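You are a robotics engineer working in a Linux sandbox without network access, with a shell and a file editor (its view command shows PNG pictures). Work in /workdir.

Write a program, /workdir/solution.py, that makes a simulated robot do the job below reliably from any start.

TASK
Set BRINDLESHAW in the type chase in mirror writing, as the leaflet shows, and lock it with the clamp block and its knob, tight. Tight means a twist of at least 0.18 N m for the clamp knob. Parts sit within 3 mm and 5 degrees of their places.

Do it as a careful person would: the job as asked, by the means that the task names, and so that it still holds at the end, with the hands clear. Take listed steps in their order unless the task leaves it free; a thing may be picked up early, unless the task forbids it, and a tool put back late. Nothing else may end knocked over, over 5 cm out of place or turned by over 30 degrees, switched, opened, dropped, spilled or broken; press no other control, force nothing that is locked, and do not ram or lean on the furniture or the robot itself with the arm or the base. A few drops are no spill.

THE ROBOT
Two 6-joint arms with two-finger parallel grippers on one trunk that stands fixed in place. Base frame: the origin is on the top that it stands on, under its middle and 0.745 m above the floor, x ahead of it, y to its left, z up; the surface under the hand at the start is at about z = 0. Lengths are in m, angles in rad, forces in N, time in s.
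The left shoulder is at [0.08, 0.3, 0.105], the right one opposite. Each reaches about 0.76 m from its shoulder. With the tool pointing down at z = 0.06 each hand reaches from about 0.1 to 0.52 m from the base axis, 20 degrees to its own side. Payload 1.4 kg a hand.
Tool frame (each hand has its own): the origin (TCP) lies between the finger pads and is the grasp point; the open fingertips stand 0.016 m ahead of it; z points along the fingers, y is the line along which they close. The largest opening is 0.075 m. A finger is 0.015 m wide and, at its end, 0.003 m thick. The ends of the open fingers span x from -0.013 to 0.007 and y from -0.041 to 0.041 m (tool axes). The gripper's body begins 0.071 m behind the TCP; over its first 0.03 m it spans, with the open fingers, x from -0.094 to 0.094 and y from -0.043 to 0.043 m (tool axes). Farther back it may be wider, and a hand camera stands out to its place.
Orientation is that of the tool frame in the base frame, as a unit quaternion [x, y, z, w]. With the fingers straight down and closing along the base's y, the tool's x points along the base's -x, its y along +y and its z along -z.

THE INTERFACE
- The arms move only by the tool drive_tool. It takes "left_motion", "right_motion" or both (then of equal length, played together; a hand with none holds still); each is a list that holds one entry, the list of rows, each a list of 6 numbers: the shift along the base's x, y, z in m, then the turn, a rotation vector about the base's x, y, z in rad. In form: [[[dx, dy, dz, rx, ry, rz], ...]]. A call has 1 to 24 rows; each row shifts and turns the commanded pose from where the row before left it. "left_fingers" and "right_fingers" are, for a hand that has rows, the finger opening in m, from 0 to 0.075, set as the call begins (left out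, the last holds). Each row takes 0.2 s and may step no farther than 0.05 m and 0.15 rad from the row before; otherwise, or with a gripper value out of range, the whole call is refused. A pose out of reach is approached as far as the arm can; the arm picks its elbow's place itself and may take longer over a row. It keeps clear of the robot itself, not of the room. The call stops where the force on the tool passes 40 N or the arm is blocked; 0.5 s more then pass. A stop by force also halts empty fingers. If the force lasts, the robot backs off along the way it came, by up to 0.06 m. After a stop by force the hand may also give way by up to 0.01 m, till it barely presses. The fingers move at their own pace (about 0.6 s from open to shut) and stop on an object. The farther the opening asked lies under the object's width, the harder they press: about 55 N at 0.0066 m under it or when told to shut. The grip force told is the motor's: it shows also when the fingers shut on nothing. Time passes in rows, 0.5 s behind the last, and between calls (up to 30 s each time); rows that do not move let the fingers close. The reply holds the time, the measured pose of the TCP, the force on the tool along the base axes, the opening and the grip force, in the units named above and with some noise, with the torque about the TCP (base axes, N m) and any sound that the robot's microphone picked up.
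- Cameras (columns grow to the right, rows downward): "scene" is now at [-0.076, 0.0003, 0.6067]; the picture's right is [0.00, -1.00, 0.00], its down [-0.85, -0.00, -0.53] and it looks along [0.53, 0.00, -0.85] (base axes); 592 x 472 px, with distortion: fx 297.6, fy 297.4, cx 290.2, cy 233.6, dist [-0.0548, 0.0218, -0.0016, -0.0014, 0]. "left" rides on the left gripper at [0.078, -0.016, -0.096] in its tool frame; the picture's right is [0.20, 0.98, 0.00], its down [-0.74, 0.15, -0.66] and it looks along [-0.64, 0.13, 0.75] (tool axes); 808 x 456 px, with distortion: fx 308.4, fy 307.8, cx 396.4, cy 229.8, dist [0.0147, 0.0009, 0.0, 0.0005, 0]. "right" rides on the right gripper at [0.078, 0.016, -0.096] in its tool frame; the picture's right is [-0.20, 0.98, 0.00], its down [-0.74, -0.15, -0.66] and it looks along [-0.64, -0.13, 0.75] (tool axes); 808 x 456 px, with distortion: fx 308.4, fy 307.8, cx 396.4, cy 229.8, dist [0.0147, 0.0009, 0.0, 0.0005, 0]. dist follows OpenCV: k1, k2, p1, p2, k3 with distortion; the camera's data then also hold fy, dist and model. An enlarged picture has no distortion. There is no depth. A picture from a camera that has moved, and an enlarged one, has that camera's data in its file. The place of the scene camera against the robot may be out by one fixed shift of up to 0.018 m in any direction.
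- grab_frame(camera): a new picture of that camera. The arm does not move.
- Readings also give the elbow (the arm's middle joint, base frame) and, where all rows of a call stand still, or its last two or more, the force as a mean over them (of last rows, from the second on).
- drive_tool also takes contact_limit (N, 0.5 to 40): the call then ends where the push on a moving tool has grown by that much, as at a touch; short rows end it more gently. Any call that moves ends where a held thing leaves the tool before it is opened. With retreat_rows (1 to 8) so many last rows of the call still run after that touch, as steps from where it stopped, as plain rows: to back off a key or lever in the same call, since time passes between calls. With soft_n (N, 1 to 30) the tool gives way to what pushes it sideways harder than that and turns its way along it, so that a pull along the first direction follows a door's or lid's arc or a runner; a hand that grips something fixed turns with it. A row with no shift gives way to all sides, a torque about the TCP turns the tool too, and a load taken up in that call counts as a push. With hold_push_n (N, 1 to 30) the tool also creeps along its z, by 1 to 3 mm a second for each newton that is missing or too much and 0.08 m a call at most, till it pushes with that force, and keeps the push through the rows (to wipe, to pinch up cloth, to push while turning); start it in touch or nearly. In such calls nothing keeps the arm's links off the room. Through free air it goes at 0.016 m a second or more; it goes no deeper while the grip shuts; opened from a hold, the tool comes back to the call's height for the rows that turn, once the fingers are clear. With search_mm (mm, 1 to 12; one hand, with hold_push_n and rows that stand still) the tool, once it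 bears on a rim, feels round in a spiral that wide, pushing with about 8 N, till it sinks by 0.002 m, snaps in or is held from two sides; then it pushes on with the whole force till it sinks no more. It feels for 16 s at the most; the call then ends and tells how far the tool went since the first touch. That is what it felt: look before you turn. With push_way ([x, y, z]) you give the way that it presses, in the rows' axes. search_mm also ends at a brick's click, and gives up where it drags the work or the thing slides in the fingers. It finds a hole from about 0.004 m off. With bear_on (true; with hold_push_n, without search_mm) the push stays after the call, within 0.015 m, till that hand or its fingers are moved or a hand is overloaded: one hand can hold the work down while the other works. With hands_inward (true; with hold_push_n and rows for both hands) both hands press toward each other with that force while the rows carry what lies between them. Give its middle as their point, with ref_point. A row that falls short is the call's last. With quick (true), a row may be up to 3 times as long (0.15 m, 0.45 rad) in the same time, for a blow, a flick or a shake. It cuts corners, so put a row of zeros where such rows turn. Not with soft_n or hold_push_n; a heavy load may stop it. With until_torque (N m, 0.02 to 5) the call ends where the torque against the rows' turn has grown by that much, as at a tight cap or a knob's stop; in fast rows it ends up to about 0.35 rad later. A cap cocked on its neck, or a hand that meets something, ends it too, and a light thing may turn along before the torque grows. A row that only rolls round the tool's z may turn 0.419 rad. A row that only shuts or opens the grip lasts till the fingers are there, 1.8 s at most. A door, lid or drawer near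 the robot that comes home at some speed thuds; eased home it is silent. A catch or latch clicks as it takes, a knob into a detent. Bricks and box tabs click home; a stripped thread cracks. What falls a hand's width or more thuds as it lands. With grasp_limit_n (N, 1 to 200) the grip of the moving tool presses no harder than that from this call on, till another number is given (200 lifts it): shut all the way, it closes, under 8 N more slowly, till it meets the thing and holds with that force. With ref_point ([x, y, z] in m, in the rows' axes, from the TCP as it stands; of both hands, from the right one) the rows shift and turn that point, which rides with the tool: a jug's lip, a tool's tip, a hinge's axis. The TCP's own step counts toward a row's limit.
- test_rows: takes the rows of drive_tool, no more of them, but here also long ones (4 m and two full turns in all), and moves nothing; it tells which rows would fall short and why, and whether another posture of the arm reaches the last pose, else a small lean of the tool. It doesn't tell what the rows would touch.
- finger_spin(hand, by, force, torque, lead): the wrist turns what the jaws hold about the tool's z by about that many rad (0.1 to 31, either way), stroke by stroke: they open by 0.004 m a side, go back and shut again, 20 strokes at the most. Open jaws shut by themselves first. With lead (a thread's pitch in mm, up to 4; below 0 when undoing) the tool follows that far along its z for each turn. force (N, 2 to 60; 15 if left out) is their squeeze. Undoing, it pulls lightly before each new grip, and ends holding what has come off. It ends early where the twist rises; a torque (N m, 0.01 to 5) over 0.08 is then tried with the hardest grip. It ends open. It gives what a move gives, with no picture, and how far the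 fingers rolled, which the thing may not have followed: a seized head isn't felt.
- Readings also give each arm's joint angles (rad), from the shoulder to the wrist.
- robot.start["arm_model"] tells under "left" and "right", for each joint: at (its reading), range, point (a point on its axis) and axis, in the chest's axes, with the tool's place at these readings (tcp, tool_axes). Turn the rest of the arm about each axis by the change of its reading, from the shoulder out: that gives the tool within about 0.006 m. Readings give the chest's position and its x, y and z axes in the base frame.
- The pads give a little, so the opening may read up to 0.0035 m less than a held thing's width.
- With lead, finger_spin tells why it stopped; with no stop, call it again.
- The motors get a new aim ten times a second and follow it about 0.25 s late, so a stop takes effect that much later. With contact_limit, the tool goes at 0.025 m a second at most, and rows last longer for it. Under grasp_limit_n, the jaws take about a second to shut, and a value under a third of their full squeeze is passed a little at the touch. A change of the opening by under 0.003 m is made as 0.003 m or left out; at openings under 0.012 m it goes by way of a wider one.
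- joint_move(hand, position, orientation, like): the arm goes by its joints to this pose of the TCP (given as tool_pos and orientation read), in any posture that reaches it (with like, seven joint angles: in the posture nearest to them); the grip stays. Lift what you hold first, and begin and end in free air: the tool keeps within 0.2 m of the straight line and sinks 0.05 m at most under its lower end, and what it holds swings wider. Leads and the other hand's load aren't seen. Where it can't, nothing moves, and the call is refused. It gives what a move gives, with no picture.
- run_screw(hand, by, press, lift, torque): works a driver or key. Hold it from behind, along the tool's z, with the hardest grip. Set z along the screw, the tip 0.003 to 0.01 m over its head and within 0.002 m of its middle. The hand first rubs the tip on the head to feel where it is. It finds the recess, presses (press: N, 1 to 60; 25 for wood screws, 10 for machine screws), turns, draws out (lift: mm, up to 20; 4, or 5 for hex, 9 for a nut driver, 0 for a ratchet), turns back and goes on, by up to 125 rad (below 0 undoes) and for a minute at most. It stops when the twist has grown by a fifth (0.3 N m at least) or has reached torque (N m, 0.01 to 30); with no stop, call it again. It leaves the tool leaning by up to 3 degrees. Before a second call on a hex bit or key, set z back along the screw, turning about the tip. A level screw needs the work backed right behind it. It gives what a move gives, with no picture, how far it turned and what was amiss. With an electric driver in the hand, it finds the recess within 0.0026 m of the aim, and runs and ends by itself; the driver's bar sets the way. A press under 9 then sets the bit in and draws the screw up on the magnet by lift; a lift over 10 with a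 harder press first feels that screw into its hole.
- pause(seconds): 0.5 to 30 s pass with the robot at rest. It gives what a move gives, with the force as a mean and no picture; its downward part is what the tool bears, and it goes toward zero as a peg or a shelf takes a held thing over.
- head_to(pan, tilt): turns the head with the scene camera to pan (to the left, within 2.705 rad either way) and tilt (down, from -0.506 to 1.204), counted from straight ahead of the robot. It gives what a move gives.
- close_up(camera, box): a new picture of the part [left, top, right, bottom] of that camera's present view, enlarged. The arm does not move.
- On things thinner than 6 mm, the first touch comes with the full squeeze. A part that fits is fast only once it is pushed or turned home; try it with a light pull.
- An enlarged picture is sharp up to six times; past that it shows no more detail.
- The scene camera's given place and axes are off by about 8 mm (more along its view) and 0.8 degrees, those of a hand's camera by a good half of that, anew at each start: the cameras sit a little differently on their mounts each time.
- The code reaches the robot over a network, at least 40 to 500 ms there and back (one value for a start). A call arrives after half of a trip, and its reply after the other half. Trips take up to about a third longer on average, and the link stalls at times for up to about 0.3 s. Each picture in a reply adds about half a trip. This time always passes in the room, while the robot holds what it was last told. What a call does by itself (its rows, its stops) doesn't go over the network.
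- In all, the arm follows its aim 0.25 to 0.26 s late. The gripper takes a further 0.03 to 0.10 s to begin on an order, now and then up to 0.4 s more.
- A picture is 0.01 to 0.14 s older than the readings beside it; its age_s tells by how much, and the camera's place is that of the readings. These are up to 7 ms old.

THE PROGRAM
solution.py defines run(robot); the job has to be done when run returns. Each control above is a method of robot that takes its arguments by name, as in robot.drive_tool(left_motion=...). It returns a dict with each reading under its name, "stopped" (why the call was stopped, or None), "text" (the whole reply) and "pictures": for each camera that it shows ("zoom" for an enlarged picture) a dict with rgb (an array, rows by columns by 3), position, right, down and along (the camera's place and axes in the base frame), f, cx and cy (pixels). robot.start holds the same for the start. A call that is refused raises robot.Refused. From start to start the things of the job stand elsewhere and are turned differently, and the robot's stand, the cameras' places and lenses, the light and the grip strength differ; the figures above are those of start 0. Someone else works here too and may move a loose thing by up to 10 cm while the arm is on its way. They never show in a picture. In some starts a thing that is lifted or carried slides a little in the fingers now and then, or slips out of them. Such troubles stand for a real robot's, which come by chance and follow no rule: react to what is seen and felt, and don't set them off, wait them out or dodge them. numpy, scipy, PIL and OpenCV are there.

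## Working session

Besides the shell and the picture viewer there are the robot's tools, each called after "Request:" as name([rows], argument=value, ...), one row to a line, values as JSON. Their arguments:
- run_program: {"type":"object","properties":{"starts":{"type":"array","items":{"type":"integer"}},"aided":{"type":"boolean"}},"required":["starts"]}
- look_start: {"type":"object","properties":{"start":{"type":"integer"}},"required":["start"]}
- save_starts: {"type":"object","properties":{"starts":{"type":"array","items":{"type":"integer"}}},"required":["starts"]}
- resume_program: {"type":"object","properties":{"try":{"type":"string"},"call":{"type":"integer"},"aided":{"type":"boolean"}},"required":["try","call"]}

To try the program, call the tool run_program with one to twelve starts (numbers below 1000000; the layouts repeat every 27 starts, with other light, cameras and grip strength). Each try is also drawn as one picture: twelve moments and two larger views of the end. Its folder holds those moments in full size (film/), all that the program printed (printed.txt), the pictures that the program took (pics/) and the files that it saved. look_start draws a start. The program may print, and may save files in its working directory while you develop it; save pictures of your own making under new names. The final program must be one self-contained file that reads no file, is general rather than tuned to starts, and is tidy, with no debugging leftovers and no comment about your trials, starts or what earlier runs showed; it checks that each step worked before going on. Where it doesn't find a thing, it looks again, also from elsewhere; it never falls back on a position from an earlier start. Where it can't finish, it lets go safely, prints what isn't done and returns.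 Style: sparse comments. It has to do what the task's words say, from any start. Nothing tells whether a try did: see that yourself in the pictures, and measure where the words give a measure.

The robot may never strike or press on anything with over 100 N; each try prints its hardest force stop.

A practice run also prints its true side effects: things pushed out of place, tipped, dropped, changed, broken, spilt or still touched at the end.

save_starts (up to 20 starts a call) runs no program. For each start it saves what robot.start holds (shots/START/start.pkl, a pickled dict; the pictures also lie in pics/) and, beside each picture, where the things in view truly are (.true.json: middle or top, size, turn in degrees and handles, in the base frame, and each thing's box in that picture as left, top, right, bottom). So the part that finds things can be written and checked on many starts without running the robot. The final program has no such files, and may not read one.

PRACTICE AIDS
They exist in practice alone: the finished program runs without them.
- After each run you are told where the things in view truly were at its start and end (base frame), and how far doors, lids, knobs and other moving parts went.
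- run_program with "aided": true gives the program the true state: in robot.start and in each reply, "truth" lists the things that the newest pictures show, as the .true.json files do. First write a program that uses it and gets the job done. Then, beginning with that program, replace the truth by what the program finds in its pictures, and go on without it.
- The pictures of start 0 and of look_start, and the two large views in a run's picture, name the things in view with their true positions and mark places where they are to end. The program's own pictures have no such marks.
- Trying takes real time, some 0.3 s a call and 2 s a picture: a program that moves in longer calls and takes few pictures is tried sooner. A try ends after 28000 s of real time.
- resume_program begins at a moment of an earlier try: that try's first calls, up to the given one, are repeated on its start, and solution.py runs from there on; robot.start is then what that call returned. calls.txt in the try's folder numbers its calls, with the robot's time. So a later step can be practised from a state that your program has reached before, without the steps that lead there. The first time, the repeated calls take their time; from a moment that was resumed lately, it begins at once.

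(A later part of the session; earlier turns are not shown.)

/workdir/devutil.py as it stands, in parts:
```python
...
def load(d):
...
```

```bash
cd /workdir; cat src/job.py
```

```text
WORD = "BRINDLESHAW"
PARTS = (*WORD, "block", "knob")
TIGHT = 0.4
KNOB_RUN = 2 * math.pi * (STUD_TOP - FLOOR - BLOCK[2]) / PITCH
# Heading from the shoulder, roll of the hand and distance from the shoulder.
LOOKOUTS = ((0.9, 0, 0.2), (0.1, 0, 0.2), (-0.7, 0, 0.2), (0.9, -1.5, 0.32), (0.9, 1.5, 0.2), (1.7, 1.5, 0.32),
            (0.9, 0, 0.32), (-0.7, 1.5, 0.2), (-1.4, 0, 0.2), (1.7, 0, 0.2))


def place_of(name):
    """Where a part belongs, in the frame of the chase. The word starts at the end that is away from the stud."""
    if name == "block":
        return pose((STUD_X - HOLE_X, 0, FLOOR))
    if name == "knob":
        return pose((STUD_X, 0, FLOOR + BLOCK[2]))
    k = WORD.index(name)
    play = (1.0 + 0.15 * k) * MM
    return pose((CHANNEL_END - play - sum(WIDTH[c] for c in WORD[:k]) - WIDTH[name] / 2, 0, FLOOR))


def unturned(g):
    return pose(r=(0, 0, -yaw_of(g))) @ g


def turning(at, g, first, last):
    """Tool poses that turn a knob about its axis from one heading to another."""
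    return [pose(at, (0, 0, yaw)) @ g for yaw in np.linspace(first, last, int(abs(first - last) / 0.11) + 2)]


class Job(Planner):
    def __init__(self, robot):
        super().__init__(robot)
        self.tried, self.misjudged, self.turned = Counter(), Counter(), 0.0

    def go(self, arm, q, fingers=None):
        arm.reset_aim()
        steps = self.route(arm, q, max(fingers or arm.opening, 0.04))
        arm.move(steps[:-1] + [q + arm.lead(q - arm.q)] * 2, fingers=fingers)

    def travel(self, arm, t, fingers=None):
        self.park(self.other(arm))
        self.go(arm, arm.joints(t), fingers)

    def park(self, arm):
        q = self.rest(arm)
        if np.abs(q - arm.q).max() > 0.1:
            self.go(arm, q)

    def tour(self, arm, lookouts):
        """Takes an arm to each of the lookouts that it can get to."""
        for heading, roll, radius in lookouts:
            t = perch(arm.name, heading, radius) @ pose(r=(0, 0, roll * SIDE[arm.name]))
            if self.can_reach(arm, t, 0.025):
                try:
                    self.travel(arm, t, None if arm.holds else 0.075)
                except Trouble:
                    continue
                yield arm

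    def viewpoints(self):
        """Moves the head and the arms from one place to look from to the next."""
        for arm in sorted(self.arms, key=lambda arm: -np.abs(arm.q - self.rest(arm)).max()):
            if not arm.holds:
                arm.grip(0.075)
                yield arm
        for pans, lookouts in (((0, 0.8, -0.8), ()), ((-0.8, 0, 0.8, 1.7, -1.7), LOOKOUTS[:3]), ((-0.8, 0, 0.8), LOOKOUTS[3:])):
            for pan in pans:
                self.head.turn(pan)
                yield self.head
            for arm in self.arms:
                for _ in self.tour(arm, lookouts):
                    yield arm
                    self.head.turn(SIDE[arm.name] * 0.8)
                    yield self.head
                self.park(arm)

    def search(self, *names):
        cameras = self.viewpoints()
        while self.missing(names):
            camera = next(cameras, None)
            if not camera:
                raise NotFound("not found: " + ", ".join(sorted(self.missing(names))))
            self.scan(camera, self.missing(EVERYTHING))

    def survey(self):
        for arm in self.arms:
            arm.calibrate()
        for pan in (0, 0.8, -0.8, -1.7, -2.6, 1.7, 2.6):
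            if abs(pan) < 1 or "card" not in self.world:
                self.head.turn(pan)
                self.scan(self.head, self.missing(EVERYTHING) | {"card"})
        for arm in self.arms:
            for _ in self.tour(arm, LOOKOUTS[:3]):
                if not arm.calibrated:
                    arm.calibrate()
                self.scan(arm, EVERYTHING - {"card"})
            self.park(arm)
        for pan in (-0.8, 0, 0.8):
            self.head.turn(pan)
            self.scan(self.head, self.missing(EVERYTHING) | {"card", "chase"})
            self.map_clutter(self.look(self.head))
        self.search("chase", *PARTS)

    def map_clutter(self, view):
        g = Ground(view, 0.008, 0.015)
        warm = g.tint((1, 0, -1))
        for i, j in np.argwhere(g.seen & (warm > g.usual(warm) + 0.09)):
            xy = g.low + g.step * np.array([j, i])
            away = {name: apart(pose((*xy, 0)), t) for name, t in self.world.things().items()}
            if min(away.values(), default=1) < 0.12 and away.get("block", 1) > 0.05:
                self.clutter.append(xy)

    def spot_again(self, arm, name):
        """Looks at a thing from close by, and forgets where it was if it is not in view."""
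        w = self.world
        at = apply(w[name], (0, 0, 0.015))
        if name == "chase":
            seen = self.follow(name, [self.look(arm, apply(arm.tool, (0, 0, 0.03)), 0.05), self.look(arm)], 0.005)
        elif fallen(name) or name in self.dropped - WIDTH.keys():
            seen = self.find_fallen(arm, part_of(name), apply(w[name], size_of(name) * (0, 0, 0.5)))
            if seen and seen != name:
                raise Trouble(f"{part_of(name)} lies another way up")
        elif name in WIDTH:
            view = self.look(arm, at, 0.045)
            seen = name in self.read_letters(view, at, 0.04, set(WIDTH))
            if not seen and not any(apart(w[name], t) < 0.012 for other, t in w.things().items() if other not in (name, "chase")):
                seen = self.follow(name, [view])
        else:
            seen = self.follow(name, [self.look(arm, at, 0.045)])
        if not seen and name not in self.scan(arm, {name}):
            w.forget(name)
            raise Trouble(f"{name} is not where it was")

    def goal(self, name):
        return self.world["chase"] @ place_of(part_of(name))

    def ways_to_set(self, name):
        """(cost, arm, grip) for all that can put a part in its place, or right a fallen one, the cheapest first."""
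        if fallen(name):
            return [(cost, arm, righting_grasp(name, turn)) for turn, cost in ((math.pi, 0), (0, 0.3)) for arm in self.arms]
        if name != "knob":
            return self.ways_to_hold(name, self.goal(name), True)
        arcs = [(arm, lean, self.arc(arm, self.goal(name)[:3, 3], grasp(name, 0, lean, True)))
                for arm in self.arms for lean in KNOB_LEANS]
        return cheapest((arc[0] + abs(lean) + 0.1 * (k % 3 > 0), arm, grasp(name, k * math.pi / 6, lean, True))
                        for arm, lean, arc in arcs if arc for k in range(12))

    def ranked(self, name, ways):
        return cheapest((cost + self.crowding(arm, name, g) + 0.3 * self.tried[name, arm, g.tobytes()], arm, g)
                        for cost, arm, g in ways)

    def choose(self, name):
        """The arm and the grip with which to take a part up: one that can set it, or else one to pass it on."""
        here = self.world[name]
        ways = self.ranked(name, [(cost + effort, arm, g) for cost, arm, g in self.ways_to_set(name)
                                  if (effort := self.effort(arm, here, g, self.surroundings(arm), 0.04)) is not None])
        if ways and ways[0][0] < 2.5:
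            note("direct", name, ways[0][1].name, round(ways[0][0], 2), rotvec(ways[0][2]))
            return ways[0][1:]
        firsts = self.ranked(name, self.ways_to_hold(name, here, False))
        for cost, arm, g in firsts[:6]:
            relay = self.relay_for(name, arm, g)
            if relay and not (ways and ways[0][0] < cost + relay[0] + 1):
                note("relay", name, arm.name, round(cost, 2), rotvec(g), round(relay[0], 2), relay[1][:2, 3] * 1e3)
                return arm, g
        if ways or firsts:
            return (ways or firsts)[0][1:]
        raise Trouble(f"no arm can take {name}")

    def relay_for(self, name, arm, g):
        onward = self.ways_to_set(name)[:4]
        return self.relay(name, arm, g, onward, self.goal(name)[:2, 3]) if onward else None

    def reach(self, arm, name, g):
        """Brings the open fingers around a part, looking at it on the way."""
        w = self.world
        planned = w[name]

        def wanted():
            return w[name] @ pose(r=(0, 0, yaw_of(planned) - yaw_of(w[name]))) @ g if name == "knob" else w[name] @ g
        self.travel(arm, carried(planned) @ g, fingers=min(width_in(name, g) + 0.024, 0.075))
        self.spot_again(arm, name)
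        if (apart(planned, w[name]) > 0.03 or np.linalg.norm(rotvec(inv(arm.tool) @ wanted())) > 0.5
                or self.effort(arm, wanted() @ inv(g), g, self.surroundings(arm), 0.04) is None):
            raise Trouble(f"{name} lies elsewhere")
        above = lift(size_of(name)[2] + 0.005 - finger_reach(g, 0)[0])
        for _ in range(3):
            arm.settle(above @ wanted(), tries=2)
            if not self.follow(name, [self.look(arm, apply(w[name], (0, 0, 0.015)), 0.03)]):
                raise Trouble(f"{name} is not under the hand")
            if apart(wanted(), arm.tool) < 0.9 * MM:
                break
        arm.line(wanted())
        note("at grasp", difference(wanted(), arm.tool, np.zeros(3)) * U, arm.sag * 1e3)
        if arm.tool[2, 3] - wanted()[2, 3] > 6 * MM:
            raise Trouble(f"the fingers do not get down around {name}")

    def pick(self, name):
        w = self.world
        arm, g = self.choose(name)
        way = name, arm, g.tobytes()
        self.tried[way] += 1
        try:
            self.reach(arm, name, g)
        except Stopped:
            self.tried[way] += 5
            raise
        width = width_in(name, g)
        arm.grip(max(width - 0.008, 0), 5)
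        note("gripped", arm.opening, arm.squeeze)
        self.check_grip(arm, name, width)
        t = w[name]
        w.forget(name)
        arm.holds, arm.in_hand = name, inv(arm.tool) @ t
        arm.in_hand[1, 3] -= apply(arm.in_hand, (0, 0, 0.015))[1]
        arm.line(carried(t) @ inv(t) @ arm.tool, 0.012)
        self.check_held(arm)

    @staticmethod
    def check_grip(arm, name, width):
        if not -4 * MM < arm.opening - width < MM or arm.squeeze < 4:
            raise Trouble(f"{name} is not alone between the fingers")

    def look_at_held(self, arm):
        return self.look(arm, apply(arm.tool @ arm.in_hand, (0, 0, 0.012)), 0.03 + 0.02 * (arm.holds == "block"))

    def check_held(self, arm, view=None):
        if arm.squeeze < 10 or not self.sight_held(arm, view or self.look_at_held(arm)):
            raise Trouble(f"{arm.holds} is not seen in the hand")

    def release(self, arm, level):
        """Lets go of a part that stands on a level, and lifts the hand off it."""
        arm.relax()
        name, t = arm.holds, arm.tool @ arm.in_hand
        arm.grip(min(arm.opening + 0.01, 0.075))
        arm.holds = None
        self.remember(name, t)
        self.world.put(name, pose((*t[:2, 3], level), (0, 0, yaw_of(t))), standing(0.002, 0.03))
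        arm.line(lift(0.004) @ carried(t) @ inv(t) @ arm.tool, 0.01)

    def set_down(self, arm):
        """Puts the held part on a free place, from where it can be taken another way."""
        name, tipped = righted(arm.holds, inv(arm.in_hand))
        g = tipped @ inv(arm.in_hand)
        for _ in range(4):
            relay = "chase" in self.world and self.relay_for(name, arm, g) or self.relay(name, arm, g, [(0, arm, g)], arm.tool[:2, 3])
            if not relay:
                raise Trouble(f"no place to put {name} down")
            t = relay[1]
            # The place counts as taken unless all goes well there.
            self.clutter.append(t[:2, 3])
            self.travel(arm, carried(t) @ g)
            view = self.look(arm, t[:3, 3], 0.06)
            self.hide_held(view)
            if max(self.wood_around(view, t, radius) for radius in (0.012, 0.025, 0.035)) < 0.15:
                break
        self.sight_held(arm, self.look_at_held(arm))
        down = t @ tipped @ inv(arm.in_hand)
        arm.line(lift(0.01) @ down, 0.01)
        arm.line(lift(-0.002) @ down, 0.004)
        self.clutter.pop()
        arm.holds, arm.in_hand = name, arm.in_hand @ inv(tipped)
        self.release(arm, 0)
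        self.spot_again(arm, name)

    def held_in_chase(self, arm, down=False):
        """Looks at the chase and at the held part, and tells where the part is in the chase's frame."""
        views = [self.look(arm, apply(arm.tool, (0, 0, 0.02)), 0.045), self.look(arm)]
        if down:
            self.sight_held(arm, views[0], (1,))
        else:
            self.check_held(arm, views[0])
        if not self.follow("chase", views):
            raise Trouble("the chase is not under the hand")
        note("IN CHASE", (self.felt_in_chase(arm) - place_of(arm.holds)[:3, 3]) * 1e3, arm.force)
        return self.felt_in_chase(arm)

    def tool_for(self, arm, t):
        return self.world["chase"] @ t @ inv(arm.in_hand)

    def felt_in_chase(self, arm):
        return (inv(self.world["chase"]) @ arm.tool @ arm.in_hand)[:3, 3]

    def hover(self, arm, t, tolerance):
        """Holds the part still at t in the chase's frame, within the tolerances along x and y."""
        for k in range(8):
            arm.settle(self.tool_for(arm, t), min(tolerance), 3)
            if (np.abs(self.held_in_chase(arm) - t[:3, 3])[:2] < np.add(tolerance, 0.1 * MM * k)).all():
                return
        raise Trouble(f"{arm.holds} does not come to rest over its place")

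    def approach(self, arm, t):
        self.travel(arm, self.tool_for(arm, carried(t)))
        self.spot_again(arm, "chase")
        self.check_held(arm)
        if not self.can_set(arm) or apart(self.tool_for(arm, t), arm.tool) > 0.03:
            raise Trouble(f"{arm.holds} cannot be set from here")

    def set_letter(self, arm):
        name = arm.holds
        free = min([place_of(name)[0, 3] - 2 * MM] + [t[0, 3] - (WIDTH[c] + WIDTH[name]) / 2 for c, t in self.row.items()])
        self.approach(arm, pose((free, 0, FLOOR)))
        for gap in (4 * MM, 6 * MM, 9 * MM, 12 * MM):
            back = pose((free - gap, 0, FLOOR))
            self.hover(arm, lift(0.015) @ back, (2 * MM, 0.9 * MM))
            arm.line(self.tool_for(arm, lift(MM) @ back))
            if self.felt_in_chase(arm)[2] < FLOOR + 0.0055:
                break
            arm.line(lift(0.012) @ arm.tool)
        else:
            raise Trouble(f"{name} does not go into the chase")
        # A held letter is judged a little off, by an amount that goes with the arm and the way round of the grip.
        manner = arm, arm.in_hand[0, 0] > 0
        self.slide(arm, pose((-self.misjudged[manner], 0, 0)) @ place_of(name))
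        felt = self.felt_in_chase(arm)[0] + self.misjudged[manner]
        self.leave_in_chase(arm)
        self.misjudged[manner] += 0.6 * np.clip((inv(self.world["chase"]) @ self.world[name])[0, 3] - felt, -3 * MM, 3 * MM)
        note("misjudged", round(self.misjudged[manner] * 1e3, 1))

    def slide(self, arm, place):
        """Moves the held letter along the chase's floor to a place, pushing the row ahead of it if need be."""
        early, late, most = np.array((-0.7, 0.7, 9) if arm.holds == WORD[-1] else (-2.5, 1.2, 6)) * MM
        ahead, way, looked = MM, 1, False
        for _ in takewhile(lambda _: ahead < most, range(16)):
            short = place[0, 3] - self.felt_in_chase(arm)[0]
            note("slide", round(short * 1e3, 1), round(ahead * 1e3, 1), self.felt_in_chase(arm)[1:] * 1e3 - (0, 12.4), arm.force)
            if not early < short < late:
                if short * way < 0:
                    ahead, way = ahead / 2 - way * MM / 2, -way
                arm.line(self.tool_for(arm, pose((ahead, 0, MM)) @ place), 0.003)
                ahead, looked = ahead + way * 0.8 * MM, False
            elif looked:
                break
            else:
                arm.relax()
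                self.held_in_chase(arm, down=True)
                looked = True

    def leave_in_chase(self, arm):
        """Lets go of a part, and measures from above where it has come to sit."""
        w, name = self.world, arm.holds
        self.release(arm, FLOOR)
        up = lift(0.04) @ arm.tool
        arm.line(up if self.can_reach(arm, up, 0.012) else arm.tool, 0.02, fingers=0.075)
        views = [self.look(arm, apply(w[name], (0, 0, 0.02)), 0.045), self.look(arm)]
        if not (self.follow("chase", views) and self.follow(name, views[:1])):
            w.forget(name)
            raise Trouble(f"{name} is not seen in the chase")

    def set_block(self, arm):
        place = place_of("block")
        self.approach(arm, place)
        # Depth is what the camera judges least well, so further tries go toward it and away from it.
        toward = math.copysign(MM, (inv(self.world["chase"]) @ arm.eye)[0, 3] - place[0, 3])
        for off in (0, 1.6, -1.6, 3.2, -3.2):
            place = pose((off * toward, 0, 0)) @ place_of("block")
            self.hover(arm, lift(STUD_TOP - FLOOR + 0.0045) @ place, (0.6 * MM, 0.5 * MM))
            arm.line(self.tool_for(arm, lift(STUD_TOP - FLOOR - 0.008) @ place), 0.003)
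            if self.felt_in_chase(arm)[2] < STUD_TOP - 0.003:
                break
            arm.line(lift(0.008) @ arm.tool)
        else:
            raise Trouble("the block does not go over the stud")
        arm.line(self.tool_for(arm, lift(-MM) @ place), 0.004)
        note("block down", self.felt_in_chase(arm) * 1e3)
        if self.felt_in_chase(arm)[2] > FLOOR + 0.006:
            raise Trouble("the block does not go down into the chase")
        self.leave_in_chase(arm)

    def knob_arc(self, arm, g):
        return self.arc(arm, self.goal("knob")[:3, 3], unturned(g))

    def set_knob(self, arm):
        """Starts the knob on the stud's thread."""
        _, first, last = self.knob_arc(arm, inv(arm.in_hand))

        def on_stud(height):
            return pose((STUD_X, 0, STUD_TOP + height), (0, 0, first - yaw_of(inv(arm.in_hand)) - yaw_of(self.world["chase"])))

        def centred(at):
            return math.hypot(at[0] - STUD_X, at[1]) < 2.5 * MM

        def resists_pull():
            before = arm.tool[2, 3]
            arm.line(lift(0.005) @ arm.tool)
            note("pull", round((arm.tool[2, 3] - before) * 1e3, 1), arm.force)
            return arm.tool[2, 3] - before < 2 * MM
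        self.approach(arm, on_stud(0))
        for _ in range(5):
            self.hover(arm, on_stud(0.004), (0.5 * MM, 0.5 * MM))
            arm.dip(self.felt_in_chase(arm)[2] - STUD_TOP + 0.004)
            note("knob down", (self.felt_in_chase(arm) - (STUD_X, 0, STUD_TOP)) * 1e3, state())
            if centred(self.felt_in_chase(arm)):
                at = (lift(-0.002) @ arm.tool @ arm.in_hand)[:3, 3]
                arm.drive(arm.along(turning(at, unturned(inv(arm.in_hand)), first, last)), until_torque=0.35)
                arm.relax()
                if centred(self.held_in_chase(arm, down=True)) or resists_pull():
                    break
            arm.line(lift(0.008) @ arm.tool)
        else:
            raise Trouble("the knob does not go onto the stud")
        self.turned = first - last
        self.release(arm, STUD_TOP - PITCH)
        self.world.loosen("knob", [0, 0, 1.5 * MM, 0, 0, 0])

    def tighten(self):
        """Runs the knob down the stud stroke by stroke with a light grip, and then turns it tight with a hard one."""
        w, ways = self.world, self.ways_to_set("knob")
        if not ways:
            raise Trouble("no arm can turn the knob")
        arm, g = ways[0][1], unturned(ways[0][2])
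        _, first, last = self.knob_arc(arm, g)
        self.reach(arm, "knob", pose(r=(0, 0, first - yaw_of(w["knob"]))) @ g)

        def sweep(a, b):
            return arm.along(turning(w["knob"][:3, 3], g, a, b))

        def open_and_turn_back(look):
            turn = (first - last) / 2 - math.remainder(yaw_of(arm.tool) - (first + last) / 2, 2 * math.pi)
            self.turned += turn
            w["knob"][2, 3] -= PITCH * turn / (2 * math.pi)
            arm.grip(2 * KNOB_R + 0.014, 2)
            arm.move(sweep(first - turn, first))
            if look:
                w.loosen("knob", [MM, MM, MM / 2, 0, 0, 0.1])
                if not self.follow("knob", [self.look(arm, apply(w["knob"], (0, 0, 0.015)), 0.04)]):
                    raise Trouble("the knob is not on the stud")
            wanted = pose(w["knob"][:3, 3], (0, 0, first)) @ g
            note("knob", w["knob"][:3, 3] * 1e3, "miss", difference(wanted, arm.tool, np.zeros(3)) * U)
            if np.linalg.norm((wanted - arm.tool)[:3, 3]) > 2.5 * MM:
                arm.line(wanted)

        def turns_tight():
            arm.grip(0, 6, grasp_limit_n=200)
            twists = [0.0]
            for yaw in np.arange(first, max(last, first - 0.8), -0.035):
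                arm.move(sweep(yaw, yaw - 0.035)[-1:] * 2)
                twists.append(arm.twist)
                note("final", round(yaw - first, 3), arm.force, arm.twist, (arm.aim - arm.q) * 1e3, state())
                twist = np.mean(twists[-3:])
                if twist > TIGHT or len(twists) > 5 and twist < 0.13:
                    break
            return twist > TIGHT

        for stroke in takewhile(lambda _: self.turned < 2 * KNOB_RUN, range(100)):
            arm.grip(0, 6, grasp_limit_n=12)
            note("knob grip", arm.opening, arm.squeeze)
            self.check_grip(arm, "knob", 2 * KNOB_R)
            stopped = arm.drive(sweep(first, last), until_torque=0.35)
            note("stroke", stroke, bool(stopped), round(self.turned, 1), arm.force, arm.twist, state())
            firm = stopped or self.turned > KNOB_RUN - 2 * math.pi
            open_and_turn_back(firm or stroke % 4 == 0)
            if firm:
                if turns_tight():
                    arm.relax()
                    arm.grip(2 * KNOB_R + 0.014)
                    arm.drive(arm.straight(lift(0.04) @ arm.tool, 0.01))
                    return
                open_and_turn_back(False)
        raise Trouble("the knob does not get tight")

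    def can_set(self, arm):
        name, g = arm.holds, inv(arm.in_hand)
        if fallen(name):
            return False
        if name == "knob":
            return abs(g[2, 1]) < 0.1 and self.knob_arc(arm, g) is not None
        low, _, front = finger_reach(g, SHOULDER)
        note("grip low, front", round(low * 1e3, 1), round((size_of(name)[0] / 2 - front) * 1e3, 1))
        return (abs(g[1, 1]) > 0.9 and 9.5 * MM < low < 17 * MM and front < size_of(name)[0] / 2 + 1.2 * MM
                and self.effort(arm, self.goal(name), g, self.surroundings(arm), 0.03) is not None)

    def in_place(self, name, slack):
        """Whether a part sits at its place; the last letter has to leave room for the block."""
        miss = difference(self.goal(name), self.world[name], np.zeros(3))
        if np.linalg.norm(miss[:3]) < 0.015:
            note("SET", name, miss * U)
        if name == "knob":
            return np.linalg.norm(miss[:2]) < 7.5 * MM and miss[2] > -4 * MM and np.linalg.norm(miss[3:5]) < 0.15
        along = (0.9 if name == WORD[-1] else 3.3) * MM + slack
        return (np.abs(miss[[0, 1, 2, 5]]) < (along, 2.5 * MM, 4 * MM, 0.08)).all()

    def recover(self):
        """Opens the hands that hold nothing, and lifts both clear of the work."""
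        for arm in self.arms:
            if arm.holds and arm.squeeze < 10:
                self.dropped.add(part_of(arm.holds))
                self.remember(arm.holds, arm.tool @ arm.in_hand)
                arm.holds = None
            if not arm.holds:
                arm.grip(min(max(arm.opening + 0.01, 0.035), 0.075), grasp_limit_n=200)
            clear = 0.1 if "block" in self.row else 0.085
            if arm.tool[2, 3] < clear - 0.007:
                arm.drive(arm.straight(lift(clear - arm.tool[2, 3]) @ arm.tool, 0.01))

    def bring(self, name):
        """Takes one step after the other till a part is in its place. Tells what kept it from that, if anything."""
        w, patience, fails, trouble = self.world, 10, 0, "it does not stay in its place"
        for step in takewhile(lambda _: patience > 0, range(30)):
            try:
                self.search("chase", name)
                arm = next((arm for arm in self.arms if arm.holds), None)
                if arm and fails < 2 and self.can_set(arm):
                    {"block": self.set_block, "knob": self.set_knob}.get(name, self.set_letter)(arm)
                elif arm:
                    self.set_down(arm)
                elif name not in w or not self.in_place(name, 0.1 * MM * min(step, 6)):
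                    fails = 0
                    self.pick(self.known_as(name))
                else:
                    if name == "knob":
                        self.tighten()
                    self.row[name] = pose(((inv(w["chase"]) @ w[name])[0, 3], 0, place_of(name)[2, 3]))
                    w.forget(name)
                    return None
            except Trouble as error:
                note("TROUBLE", str(error))
                trouble, fails, patience = str(error), fails + 1, patience - (4 if isinstance(error, NotFound) else 1)
                self.recover()
        return trouble

    def withdraw(self):
        """Puts down what is still held and takes the hands clear."""
        for arm in self.arms:
            with suppress(Trouble):
                if arm.holds:
                    self.set_down(arm)
            if arm.holds:
                arm.drive(arm.straight(lift(-(arm.tool @ arm.in_hand)[2, 3]) @ arm.tool), contact_limit=10)
                arm.holds = None
            self.recover()
        for arm in self.arms:
            with suppress(Trouble):
                self.park(arm)


def run(robot):
    job = Job(robot)
    try:
        job.survey()
    except Trouble:
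        job.recover()
    for k, name in enumerate(PARTS):
        trouble = job.bring(name)
        if trouble:
            print(f"Not done: {', '.join(PARTS[k:])} ({trouble}).")
            break
    else:
        print(f"{WORD} is set and the knob is tight.")
    job.withdraw()
    devend(job)
```

```bash
cd /workdir; cat src/devlog.py src/droptest.py src/e11.py an54.py an46.py offline.py dev.py
```

```text
import pickle as _pickle, time as _time
np.set_printoptions(precision=4, suppress=True, linewidth=170)


class _Logged:
    """Development only: records every call and reply."""
    def __init__(self, robot):
        self._r = robot
        self.start = robot.start
        self.Refused = robot.Refused
        self._f = open("log.pkl", "wb")
        self.n = 0
        self.truth = {}
        self._put("start", {}, robot.start)

    def _put(self, name, args, r):
        for t in r.get("truth") or []:
            self.truth[t["name"]] = t
        lite = {k: v for k, v in r.items() if k != "pictures"}
        lite["pictures"] = {c: {k: v for k, v in p.items() if k != "rgb"} for c, p in (r.get("pictures") or {}).items()}
        _pickle.dump((self.n, name, args, lite), self._f)
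        self._f.flush()

    def note(self, tag, **kw):
        _pickle.dump((self.n, "note", dict(tag=tag, **kw), {}), self._f)
        self._f.flush()

    def __getattr__(self, name):
        fn = getattr(self._r, name)
        def call(**kw):
            r = fn(**kw)
            self.n += 1
            self._put(name, kw, r)
            return r
        return call


_run = run


def run(robot):
    t0 = _time.time()
    lg = _Logged(robot)
    globals()["LOG"] = lg
    try:
        _run(lg)
    except Exception as e:
        import traceback
        traceback.print_exc(file=_notes)
        _notes.flush()
        print("CRASH", repr(e)[:200])
    finally:
        print("real seconds", round(_time.time() - t0), "cpu", round(_time.process_time()), "calls", lg.n, "troubles at", _troubles)


U = np.array([1e3, 1e3, 1e3, 57.3, 57.3, 57.3])
_notes = open("notes.txt", "w")


_troubles = []


def note(*a):
    if a[0] == "TROUBLE":
        _troubles.append(LOG.n)
    print(LOG.n, *[np.array2string(np.asarray(v), precision=1, floatmode="fixed") if isinstance(v, (np.ndarray, list)) else v for v in a], file=_notes, flush=True)


def show(tag, views, model, t):
    import sys
    if sys._getframe(2).f_code.co_name == "best_lie":
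        return
    for k, v in enumerate(views):
        im = np.ascontiguousarray(v.rgb[:, :, ::-1].astype(np.uint8))
        if v.hidden is not None:
            cv2.drawContours(im, cv2.findContours((v.hidden > 0.5).astype(np.uint8), cv2.RETR_LIST, cv2.CHAIN_APPROX_SIMPLE)[0], -1, (255, 0, 255), 1)
        e = model(apply(inv(t), v.eye[:3, 3]))
        for u in v.project(apply(t, e[:, :3])):
            if abs(u).max() < 3000:
                cv2.circle(im, tuple(np.round(u * 8).astype(int).tolist()), 10, (0, 255, 0), -1, cv2.LINE_AA, 3)
        cv2.imwrite(f"fit_{LOG.n:04d}_{tag}_{k}.jpg", im)


def _short(n):
    n = n.split()
    return n[1].upper() if n[0] == "letter" else n[0] if n[-1] == "tray" else {"leaflet": "card"}.get(n[-1], n[-1])


def true_pose(name):
    for n, t in LOG.truth.items():
        if _short(n) == name:
            return pose((*t["centre"][:2], t["foot_top_z"][0]), (0, 0, math.radians(t["yaw"])))


def check(camera, name, w):
    t = true_pose(part_of(name))
    if fallen(name):
        tr = [v for n, v in LOG.truth.items() if _short(n) == part_of(name)]
        note("   truth", name, apply(w[name], size_of(name) * (0, 0, 0.5)) * 1e3, rotvec(w[name]) * 57.3, tr and (tr[0]["centre"], tr[0].get("tilt"), tr[0]["yaw"], tr[0]["foot_top_z"]).__repr__())
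    elif t is not None:
        d = difference(t, w[name], np.zeros(3)) * U
        note("   truth", name, d[[0, 1, 2, 5]], "WRONG" if np.abs(d[:2]).max() > 45 or (abs(d[5]) > 10 and name != "knob") else "")


def state():
    return str([(t["yaw"], t["centre"]) for n, t in LOG.truth.items() if "knob" in n or "chase" in n])


def devend(job):
    if "chase" in job.world:
        job.head.turn(math.atan2(job.world["chase"][1, 3], job.world["chase"][0, 3]))
        job.look(job.head)


_rng = np.random.default_rng()
_todo = set(_rng.choice(list(WORD), 4, replace=False)) | set(DROP_ALSO) if "DROP_ALSO" in globals() else set(_rng.choice(list(WORD), 5, replace=False))
_pick = Job.pick


def _dropping(self, name):
    _pick(self, name)
    if name in _todo:
        _todo.discard(name)
        arm = next(a for a in self.arms if a.holds)
        at = apply(arm.tool @ arm.in_hand, (0, 0, 0.012))
        for k in range(30):
            a = _rng.uniform(0, 2 * math.pi)
            tilt = _rng.uniform(0.45, 0.9) * np.array([math.cos(a), math.sin(a), 0]) * (1 - k / 40)
            t = pose(at, tilt) @ pose(-at) @ arm.tool
            if self.can_reach(arm, t, 0.02):
                break
        before = arm.tool
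        note("DROPPING", name, tilt * 57.3)
        arm.drive(arm.straight(t, 0.01))
        arm.grip(arm.opening + 0.012)
        arm.drive(arm.straight(lift(0.01) @ before, 0.01))
        raise Stopped("test drop")


Job.pick = _dropping


def run(robot):
    import pickle
    rng = np.random.default_rng()
    job = Job(robot)
    job.survey()
    out = []
    for name in ("knob", "block"):
        for attempt in range(3):
            try:
                job.pick(name)
            except Trouble as e:
                note("TROUBLE", str(e)); job.recover(); 
                if name in job.world: continue
                break
            arm = next(a for a in job.arms if a.holds)
            at = apply(arm.tool @ arm.in_hand, (0, 0, 0.012))
            before = arm.tool
            for k in range(30):
                a = rng.uniform(0, 2 * math.pi)
                tilt = rng.uniform(0.2, 0.6 + 0.3 * attempt) * np.array([math.cos(a), math.sin(a), 0]) * (1 - k / 40)
                t = lift(0.01 * attempt) @ pose(at, tilt) @ pose(-at) @ arm.tool
                if job.can_reach(arm, t, 0.02):
                    break
            arm.drive(arm.straight(t, 0.01))
            arm.grip(arm.opening + 0.012)
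            arm.drive(arm.straight(lift(0.02) @ before, 0.01), fingers=0.075)
            held = arm.tool @ arm.in_hand
            arm.holds = None
            job.look(arm)
            tr = [v for n, v in LOG.truth.items() if _short(n) == name][0]
            print(name, np.round(tilt * 57.3), tr["centre"], tr["tilt"], tr["foot_top_z"])
            if tr["tilt"] < 5 and name in job.scan(arm, {name}):
                continue
            c = np.array(tr["centre"])
            for k in range(3):
                t = pose((c[0], c[1], 0.085)) @ pose(r=(0, 0, (0, 1.3, -1.3)[k])) @ pose(r=before[:3, :3])
                try:
                    if job.can_reach(arm, t, 0.02):
                        job.travel(arm, t)
                except Trouble:
                    job.recover()
                for cam in (arm, job.head)[:1 + (k == 2)]:
                    if cam is job.head:
                        job.park(arm); job.head.turn(math.atan2(c[1], c[0]))
                    for size in (0, 0.05):
                        v = job.look(cam, c if size else None, size)
                        out.append(dict(name=name, truth=tr, cam=cam.name, size=size, eye=v.eye, hidden=v.hidden > 0.5, held=held,
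                                        pic=dict(rgb=v.rgb.astype(np.uint8), f=v.f[0], fy=v.f[1], cx=v.c[0], cy=v.c[1], dist=v.dist)))
            break
    pickle.dump(out, open("drops.pkl", "wb"))
import pickle,glob,numpy as np,cv2
ims=[]
for d in sorted(glob.glob('runs/025_*')):
    D=pickle.load(open(d+'/drops.pkl','rb'))
    z=[s for s in D if s['name']=='knob' and s['size'] and s['cam']!='scene']
    for s in z[:2]:
        im=s['pic']['rgb'][:,:,::-1]; h,w=im.shape[:2]; im=im[:,(w-h)//2:(w+h)//2]
        im=cv2.resize(np.ascontiguousarray(im),(360,360)); cv2.putText(im,d[-2:]+' '+str(s['truth']['tilt']),(5,18),0,0.6,(0,255,255),2); ims.append(im)
cv2.imwrite('v/a.png',np.vstack([np.hstack(ims[k:k+4]) for k in range(0,16,4)]))
exec(open('dev.py').read())
import pickle,sys
from collections import Counter
D=pickle.load(open('fallen.pkl','rb'))
TILTS=[(0,0,0)]+[(0.45*math.cos(a),0.45*math.sin(a),0) for a in np.arange(5)*2*math.pi/5]
def best(view,starts,spread,raysd,rounds):
    out=[]
    for name,t in starts:
        piv=body_middle(name); ray=apply(inv(t),view.eye[:3,3])-piv; ray=np.r_[ray/np.linalg.norm(ray)*raysd,0,0,0]
        fit=track([view],lambda e:edges_of(name,e),t,np.diag(spread)**2+np.outer(ray,ray),piv,60,rounds)
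        out.append((fit.count*(fit.support-0.5),name,fit))
    return sorted(out,key=lambda o:-o[0])
def around(name,m): return m@pose(-body_middle(name))
def find(view,part,at):
    res=[]
    for tilts,sd in ((TILTS[:1],0.03),(TILTS[1:],0.15)):
        o=[]
        for lie,n,lies in (('0',12,'02'),('4',6,'1345')):
            starts=[(part+lie,around(part+lie,pose(at,tilt)@pose(r=(0,0,k*math.pi/6)))) for k in range(n) for tilt in tilts]
            _,name,fit=best(view,starts,[0.003]*3+[sd,sd,0.18],0.008,3)[0]
            m=fit.pose@pose(body_middle(name))
            starts=[(part+l,around(part+l,m@pose(r=(0,0,k*math.pi/2)))) for l in lies for k in range(4)]
            o+=best(view,starts,[0.0007]*3+[0.015,0.015,0.03],0.003,2)
        res+=[(s-5*(sd>0.1),n,f) for s,n,f in o]
        res.sort(key=lambda o:-o[0])
        if res[0][2].support>0.75: break
    return sd,res
ims=[]
sel=[c for k,c in enumerate(D) if c['pic']['cam']!='scene' or isinstance(c['s'],int) and k%2 or k%12==0]
sel=sel[int(sys.argv[1])::int(sys.argv[2])]
for c in sel:
    p=c['pic']; v=mkview(p,None,0.012); t0=time.time()
    tc=np.array(c['truth']['centre']); pk=spot_brass(v)
    if not pk: print(c['s'],c['n'],'no peak'); continue
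    s,t=min(pk,key=lambda f:np.linalg.norm(f[1][:2,3]-tc[:2])); at=np.r_[t[:2,3],0.015]
    rank=[f[0] for f in pk].index(s)
    s1,o=find(v,c['letter'],at); sc,name,fit=o[0]
    ax=(fit.pose@lying(name))[:3,2]; tilt=math.degrees(math.acos(ax[2]))
    sec=next(x for x in o if (x[2].pose@lying(x[1]))[:3,2]@ax<0.8)
    h=size_of(name)[2]; th=np.diff(c['truth']['foot_top_z'])[0]
    ok=abs(tilt-c['truth']['tilt'])<12 and (abs(h-th)<0.002 or c['truth']['tilt']==63)
    if not ok or fit.support<0.7: print(c['s'],c['n'],p['cam'][0],c['letter'],f'pk{rank} {s:.2f} s1 {s1:.2f}',name,f'{fit.support:.2f} sc {sc:.0f}/{sec[1]} {sec[0]:.0f} tilt {tilt:.0f}/{c["truth"]["tilt"]} lev {math.degrees(math.acos(fit.pose[2,2])):.0f}','' if ok else 'BAD',f'{time.time()-t0:.1f}s')
    uv=v.project(at); px=v.f[0]/np.linalg.norm(v.eye[:3,3]-at); k=100/(px*0.028)
    M=np.array([[k,0,100-uv[0]*k],[0,k,100-uv[1]*k]]); im=cv2.warpAffine(cv2.imread(p['file']),M,(200,200),flags=cv2.INTER_CUBIC)
    e=edges_of(name,apply(inv(fit.pose),v.eye[:3,3]))
    for u in v.project(apply(fit.pose,e[:,:3]))*k+M[:,2]: cv2.circle(im,tuple(np.round(u*8).astype(int).tolist()),8,(0,255,0) if ok else (0,0,255),-1,cv2.LINE_AA,3)
    cv2.putText(im,f"{c['n']} {name}",(1,10),0,0.4,(0,255,255),1); ims.append(im)
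mont(ims,f'v/a{sys.argv[1]}.png',8)
"""Planning without the simulator: ideal arms, true places."""
import pickle,sys,os,time,glob,json
import numpy as np
from lay import layout
np.set_printoptions(precision=3, suppress=True, linewidth=170)
for f in 'kin view track models solids find world sight plan job'.split():
    exec(compile(open(f'src/{f}.py').read(),f'src/{f}.py','exec'))
U=np.array([1e3]*3+[57.3]*3)
VERB=[False]
def note(*a):
    if VERB[0]: print('   ',*a)
def show(*a): pass
def check(*a): pass
GRID={'left':dict(E=(-75,27),T=(-25,27),H=(25,27),R=(75,27),A=(-50,-27),I=(0,-27),W=(50,-27)),'right':dict(S=(-75,27),D=(-25,27),L=(25,27),C=(75,27),N=(-25,-27),B=(25,-27))}
def P(t): return pose((*t['centre'][:2],0),(0,0,math.radians(t['yaw'])))
def merged(s):
    T=layout(s)
    for d in glob.glob('runs/*_start*'):
        if int(d.split('start')[1])%27==s and os.path.exists(d+'/log.pkl'):
            first={}
            with open(d+'/log.pkl','rb') as f:
                while True:
                    try: n,name,args,r=pickle.load(f)
                    except Exception: break
                    if n>70: break
                    for t in r.get('truth') or []: first.setdefault(t['name'],t)
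            for k,t in first.items(): T.setdefault(k,t)
    return T
def full(s):
    T=merged(s); out={}
    for n,k in (('type chase','chase'),('clamp block','block'),('clamp knob','knob'),('leaflet','card')):
        if n in T: out[k]=P(T[n])
    for side,g in GRID.items():
        tr=None
        for c,xy in g.items():
            n=f'letter {c.lower()} type'
            if n in T: tr=P(T[n])@pose((-xy[0]*MM,-xy[1]*MM,0))
        if tr is not None:
            for c,xy in g.items(): out[c]=tr@pose((xy[0]*MM,xy[1]*MM,0.004))
    return out
def layouts():
    if not os.path.exists('layouts.pkl'):
        pickle.dump({s:full(s) for s in range(27)},open('layouts.pkl','wb'))
    return {s:W for s,W in pickle.load(open('layouts.pkl','rb')).items() if 'chase' in W}
class Fake:
    def __init__(s): s.start=pickle.load(open('shots/0/start.pkl','rb'))
def make(W,cls=None):
    j=(cls or Job)(Fake())
    for k,t in W.items(): j.world.put(k,t,standing(0.001,0.01))
    return j
from devutil import *
import time
from mont import mont
for f in 'kin view track models solids find'.split():
    if os.path.exists(f'src/{f}.py'): exec(compile(open(f'src/{f}.py').read(),f'src/{f}.py','exec'))
class Cam:
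    def __init__(s,pic):
        u,_,v=np.linalg.svd(np.column_stack([pic['right'],pic['down'],pic['along']])); s.eye=pose(pic['position'],u@v)
def tpose(t): return pose((*t['centre'][:2],t['foot_top_z'][0]),(0,0,math.radians(t['yaw'])))
def short(n):
    n=n.split(); return n[1].upper() if n[0]=='letter' else n[0] if n[-1]=='tray' else n[-1]
def qof(r,h): return np.delete(r[h+'_joint angles'],2)
def mkview(p,card=None,grow=0.025):
    v=View(p,Cam(p)); r=p['read']; S=grown(MAST,0.012)
    for h in SIDE:
        A=arm_solids(h,qof(r,h),r[h+'_gripper_width'])
        if h==p['cam']:
            v.hidden=finger_mask(v,v.eye@inv(nominal_lens(h)),r[h+'_gripper_width']); A=A[:5]
        S+=grown(A,grow)
    if card is not None: S+=grown(card_solids(card),0.005)
    v.hide(S); return v
def alltruth(d):
    T={}
    for n,name,args,r in load(d):
        for t in r.get('truth') or []: T[short(t['name'])]=tpose(t)
    return T
STARTS=[27,28,29,30,31,32,33,34,35,36,38,39]

def cardof(s):
    d=f'runs/010_start{s}'; F=[]
    for p in shots(d):
        if p['kind']=='scene': F+=spot_card(mkview(p,None,0.012))
    return sorted(F,key=lambda f:-f[0])
```

```bash
cd /workdir; python3 an54.py; python3 - <<'E'
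import pickle,glob,numpy as np
for d in sorted(glob.glob('runs/025_*')):
    D=pickle.load(open(d+'/drops.pkl','rb'))
    for n in ('knob','block'):
        z=[s for s in D if s['name']==n]
        if z: print(d[-8:],n,len(z),z[0]['truth']['centre'],z[0]['truth']['tilt'],z[0]['truth']['yaw'],z[0]['truth']['foot_top_z'],z[0]['truth'].get('size'),[(s['cam'][0],s['size']) for s in z])
E
grep -h "" runs/025_start*/printed.txt | head -70
```

```text
_start27 knob 8 [0.228, -0.038, 0.013] 90 -125.0 [-0.005, 0.032] [0.029, 0.029, 0.018] [('l', 0), ('l', 0.05), ('l', 0), ('l', 0.05), ('l', 0), ('l', 0.05), ('s', 0), ('s', 0.05)]
_start27 block 8 [0.421, -0.069, 0.011] 180 -8.0 [0.0, 0.021] [0.06, 0.021, 0.021] [('r', 0), ('r', 0.05), ('r', 0), ('r', 0.05), ('r', 0), ('r', 0.05), ('s', 0), ('s', 0.05)]
_start28 knob 8 [0.289, 0.027, 0.013] 90 -146.0 [-0.005, 0.032] [0.029, 0.029, 0.018] [('r', 0), ('r', 0.05), ('r', 0), ('r', 0.05), ('r', 0), ('r', 0.05), ('s', 0), ('s', 0.05)]
_start28 block 8 [0.108, 0.052, 0.011] 90 154.0 [0.0, 0.021] [0.06, 0.021, 0.021] [('l', 0), ('l', 0.05), ('l', 0), ('l', 0.05), ('l', 0), ('l', 0.05), ('s', 0), ('s', 0.05)]
_start30 knob 8 [-0.074, -0.183, 0.009] 180 156.0 [0.0, 0.018] [0.029, 0.029, 0.018] [('r', 0), ('r', 0.05), ('r', 0), ('r', 0.05), ('r', 0), ('r', 0.05), ('s', 0), ('s', 0.05)]
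_start30 block 8 [0.38, -0.098, 0.011] 90 -59.0 [0.0, 0.021] [0.06, 0.021, 0.021] [('r', 0), ('r', 0.05), ('r', 0), ('r', 0.05), ('r', 0), ('r', 0.05), ('s', 0), ('s', 0.05)]
_start31 knob 8 [0.162, -0.251, 0.013] 90 11.0 [-0.005, 0.032] [0.029, 0.029, 0.018] [('r', 0), ('r', 0.05), ('r', 0), ('r', 0.05), ('r', 0), ('r', 0.05), ('s', 0), ('s', 0.05)]
_start31 block 8 [0.405, 0.185, 0.011] 90 -71.0 [0.0, 0.021] [0.06, 0.021, 0.021] [('l', 0), ('l', 0.05), ('l', 0), ('l', 0.05), ('l', 0), ('l', 0.05), ('s', 0), ('s', 0.05)]
_start34 knob 8 [0.369, 0.13, 0.013] 90 -67.0 [-0.005, 0.032] [0.029, 0.029, 0.018] [('l', 0), ('l', 0.05), ('l', 0), ('l', 0.05), ('l', 0), ('l', 0.05), ('s', 0), ('s', 0.05)]
_start34 block 8 [0.47, 0.225, 0.011] 180 -90.0 [0.0, 0.021] [0.06, 0.021, 0.021] [('l', 0), ('l', 0.05), ('l', 0), ('l', 0.05), ('l', 0), ('l', 0.05), ('s', 0), ('s', 0.05)]
_start38 knob 8 [0.403, -0.476, 0.009] 180 30.0 [0.0, 0.018] [0.029, 0.029, 0.018] [('r', 0), ('r', 0.05), ('r', 0), ('r', 0.05), ('r', 0), ('r', 0.05), ('s', 0), ('s', 0.05)]
_start38 block 8 [0.387, -0.17, 0.011] 180 -30.0 [0.0, 0.021] [0.06, 0.021, 0.021] [('r', 0), ('r', 0.05), ('r', 0), ('r', 0.05), ('r', 0), ('r', 0.05), ('s', 0), ('s', 0.05)]
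_start39 knob 8 [0.312, 0.06, 0.012] 47 63.0 [-0.008, 0.032] [0.029, 0.029, 0.018] [('l', 0), ('l', 0.05), ('l', 0), ('l', 0.05), ('l', 0), ('l', 0.05), ('s', 0), ('s', 0.05)]
_start39 block 8 [0.445, 0.337, 0.014] 157 -96.0 [0.0, 0.028] [0.06, 0.021, 0.021] [('l', 0), ('l', 0.05), ('l', 0), ('l', 0.05), ('l', 0), ('l', 0.05), ('s', 0), ('s', 0.05)]
_start40 knob 8 [0.378, 0.056, 0.012] 47 24.0 [-0.008, 0.032] [0.029, 0.029, 0.018] [('l', 0), ('l', 0.05), ('l', 0), ('l', 0.05), ('l', 0), ('l', 0.05), ('s', 0), ('s', 0.05)]
_start40 block 8 [0.384, 0.159, 0.011] 90 -104.0 [0.0, 0.021] [0.06, 0.021, 0.021] [('l', 0), ('l', 0.05), ('l', 0), ('l', 0.05), ('l', 0), ('l', 0.05), ('s', 0), ('s', 0.05)]
knob [-16. -19.   0.] [0.228, -0.038, 0.013] 90 [-0.005, 0.032]
block [25. -4.  0.] [0.421, -0.069, 0.011] 180 [0.0, 0.021]
real seconds 164 cpu 21 calls 124 troubles at []
knob [13. 17.  0.] [0.289, 0.027, 0.013] 90 [-0.005, 0.032]
block [ 1. 19.  0.] [0.108, 0.052, 0.011] 90 [0.0, 0.021]
real seconds 167 cpu 20 calls 135 troubles at []
knob [-13.  20.   0.] [-0.074, -0.183, 0.009] 180 [0.0, 0.018]
block [-21. -12.   0.] [0.38, -0.098, 0.011] 90 [0.0, 0.021]
real seconds 190 cpu 23 calls 143 troubles at []
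knob [-16.  -4.   0.] [0.162, -0.251, 0.013] 90 [-0.005, 0.032]
block [-19.   5.   0.] [0.405, 0.185, 0.011] 90 [0.0, 0.021]
real seconds 162 cpu 22 calls 124 troubles at []
knob [ 21. -14.   0.] [0.38, 0.164, 0.009] 0 [0.0, 0.018]
knob [-16. -32.   0.] [0.369, 0.13, 0.013] 90 [-0.005, 0.032]
block [ -8. -19.   0.] [0.47, 0.225, 0.011] 180 [0.0, 0.021]
real seconds 189 cpu 21 calls 138 troubles at []
knob [-16.  -2.   0.] [0.403, -0.476, 0.009] 180 [0.0, 0.018]
block [ 12. -14.   0.] [0.365, -0.212, 0.011] 0 [0.0, 0.021]
block [ 12. -19.   0.] [0.387, -0.17, 0.011] 180 [0.0, 0.021]
real seconds 153 cpu 18 calls 132 troubles at []
knob [-19.  20.   0.] [0.312, 0.06, 0.012] 47 [-0.008, 0.032]
block [-14.   4.   0.] [0.394, 0.336, 0.011] 0 [0.0, 0.021]
block [ 13. -10.   0.] [0.407, 0.344, 0.011] 0 [0.0, 0.021]
block [-13. -64.   0.] [0.445, 0.337, 0.014] 157 [0.0, 0.028]
real seconds 232 cpu 23 calls 156 troubles at []
knob [33.  2.  0.] [0.38, 0.054, 0.009] 0 [0.0, 0.018]
knob [ 29. -22.   0.] [0.378, 0.056, 0.012] 47 [-0.008, 0.032]
block [-21.  -7.   0.] [0.308, 0.205, 0.011] 0 [0.0, 0.021]
block [ 40. -21.   0.] [0.337, 0.219, 0.011] 0 [0.0, 0.021]
block [-44. -23.   0.] [0.384, 0.159, 0.011] 90 [0.0, 0.021]
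real seconds 231 cpu 22 calls 174 troubles at []
```

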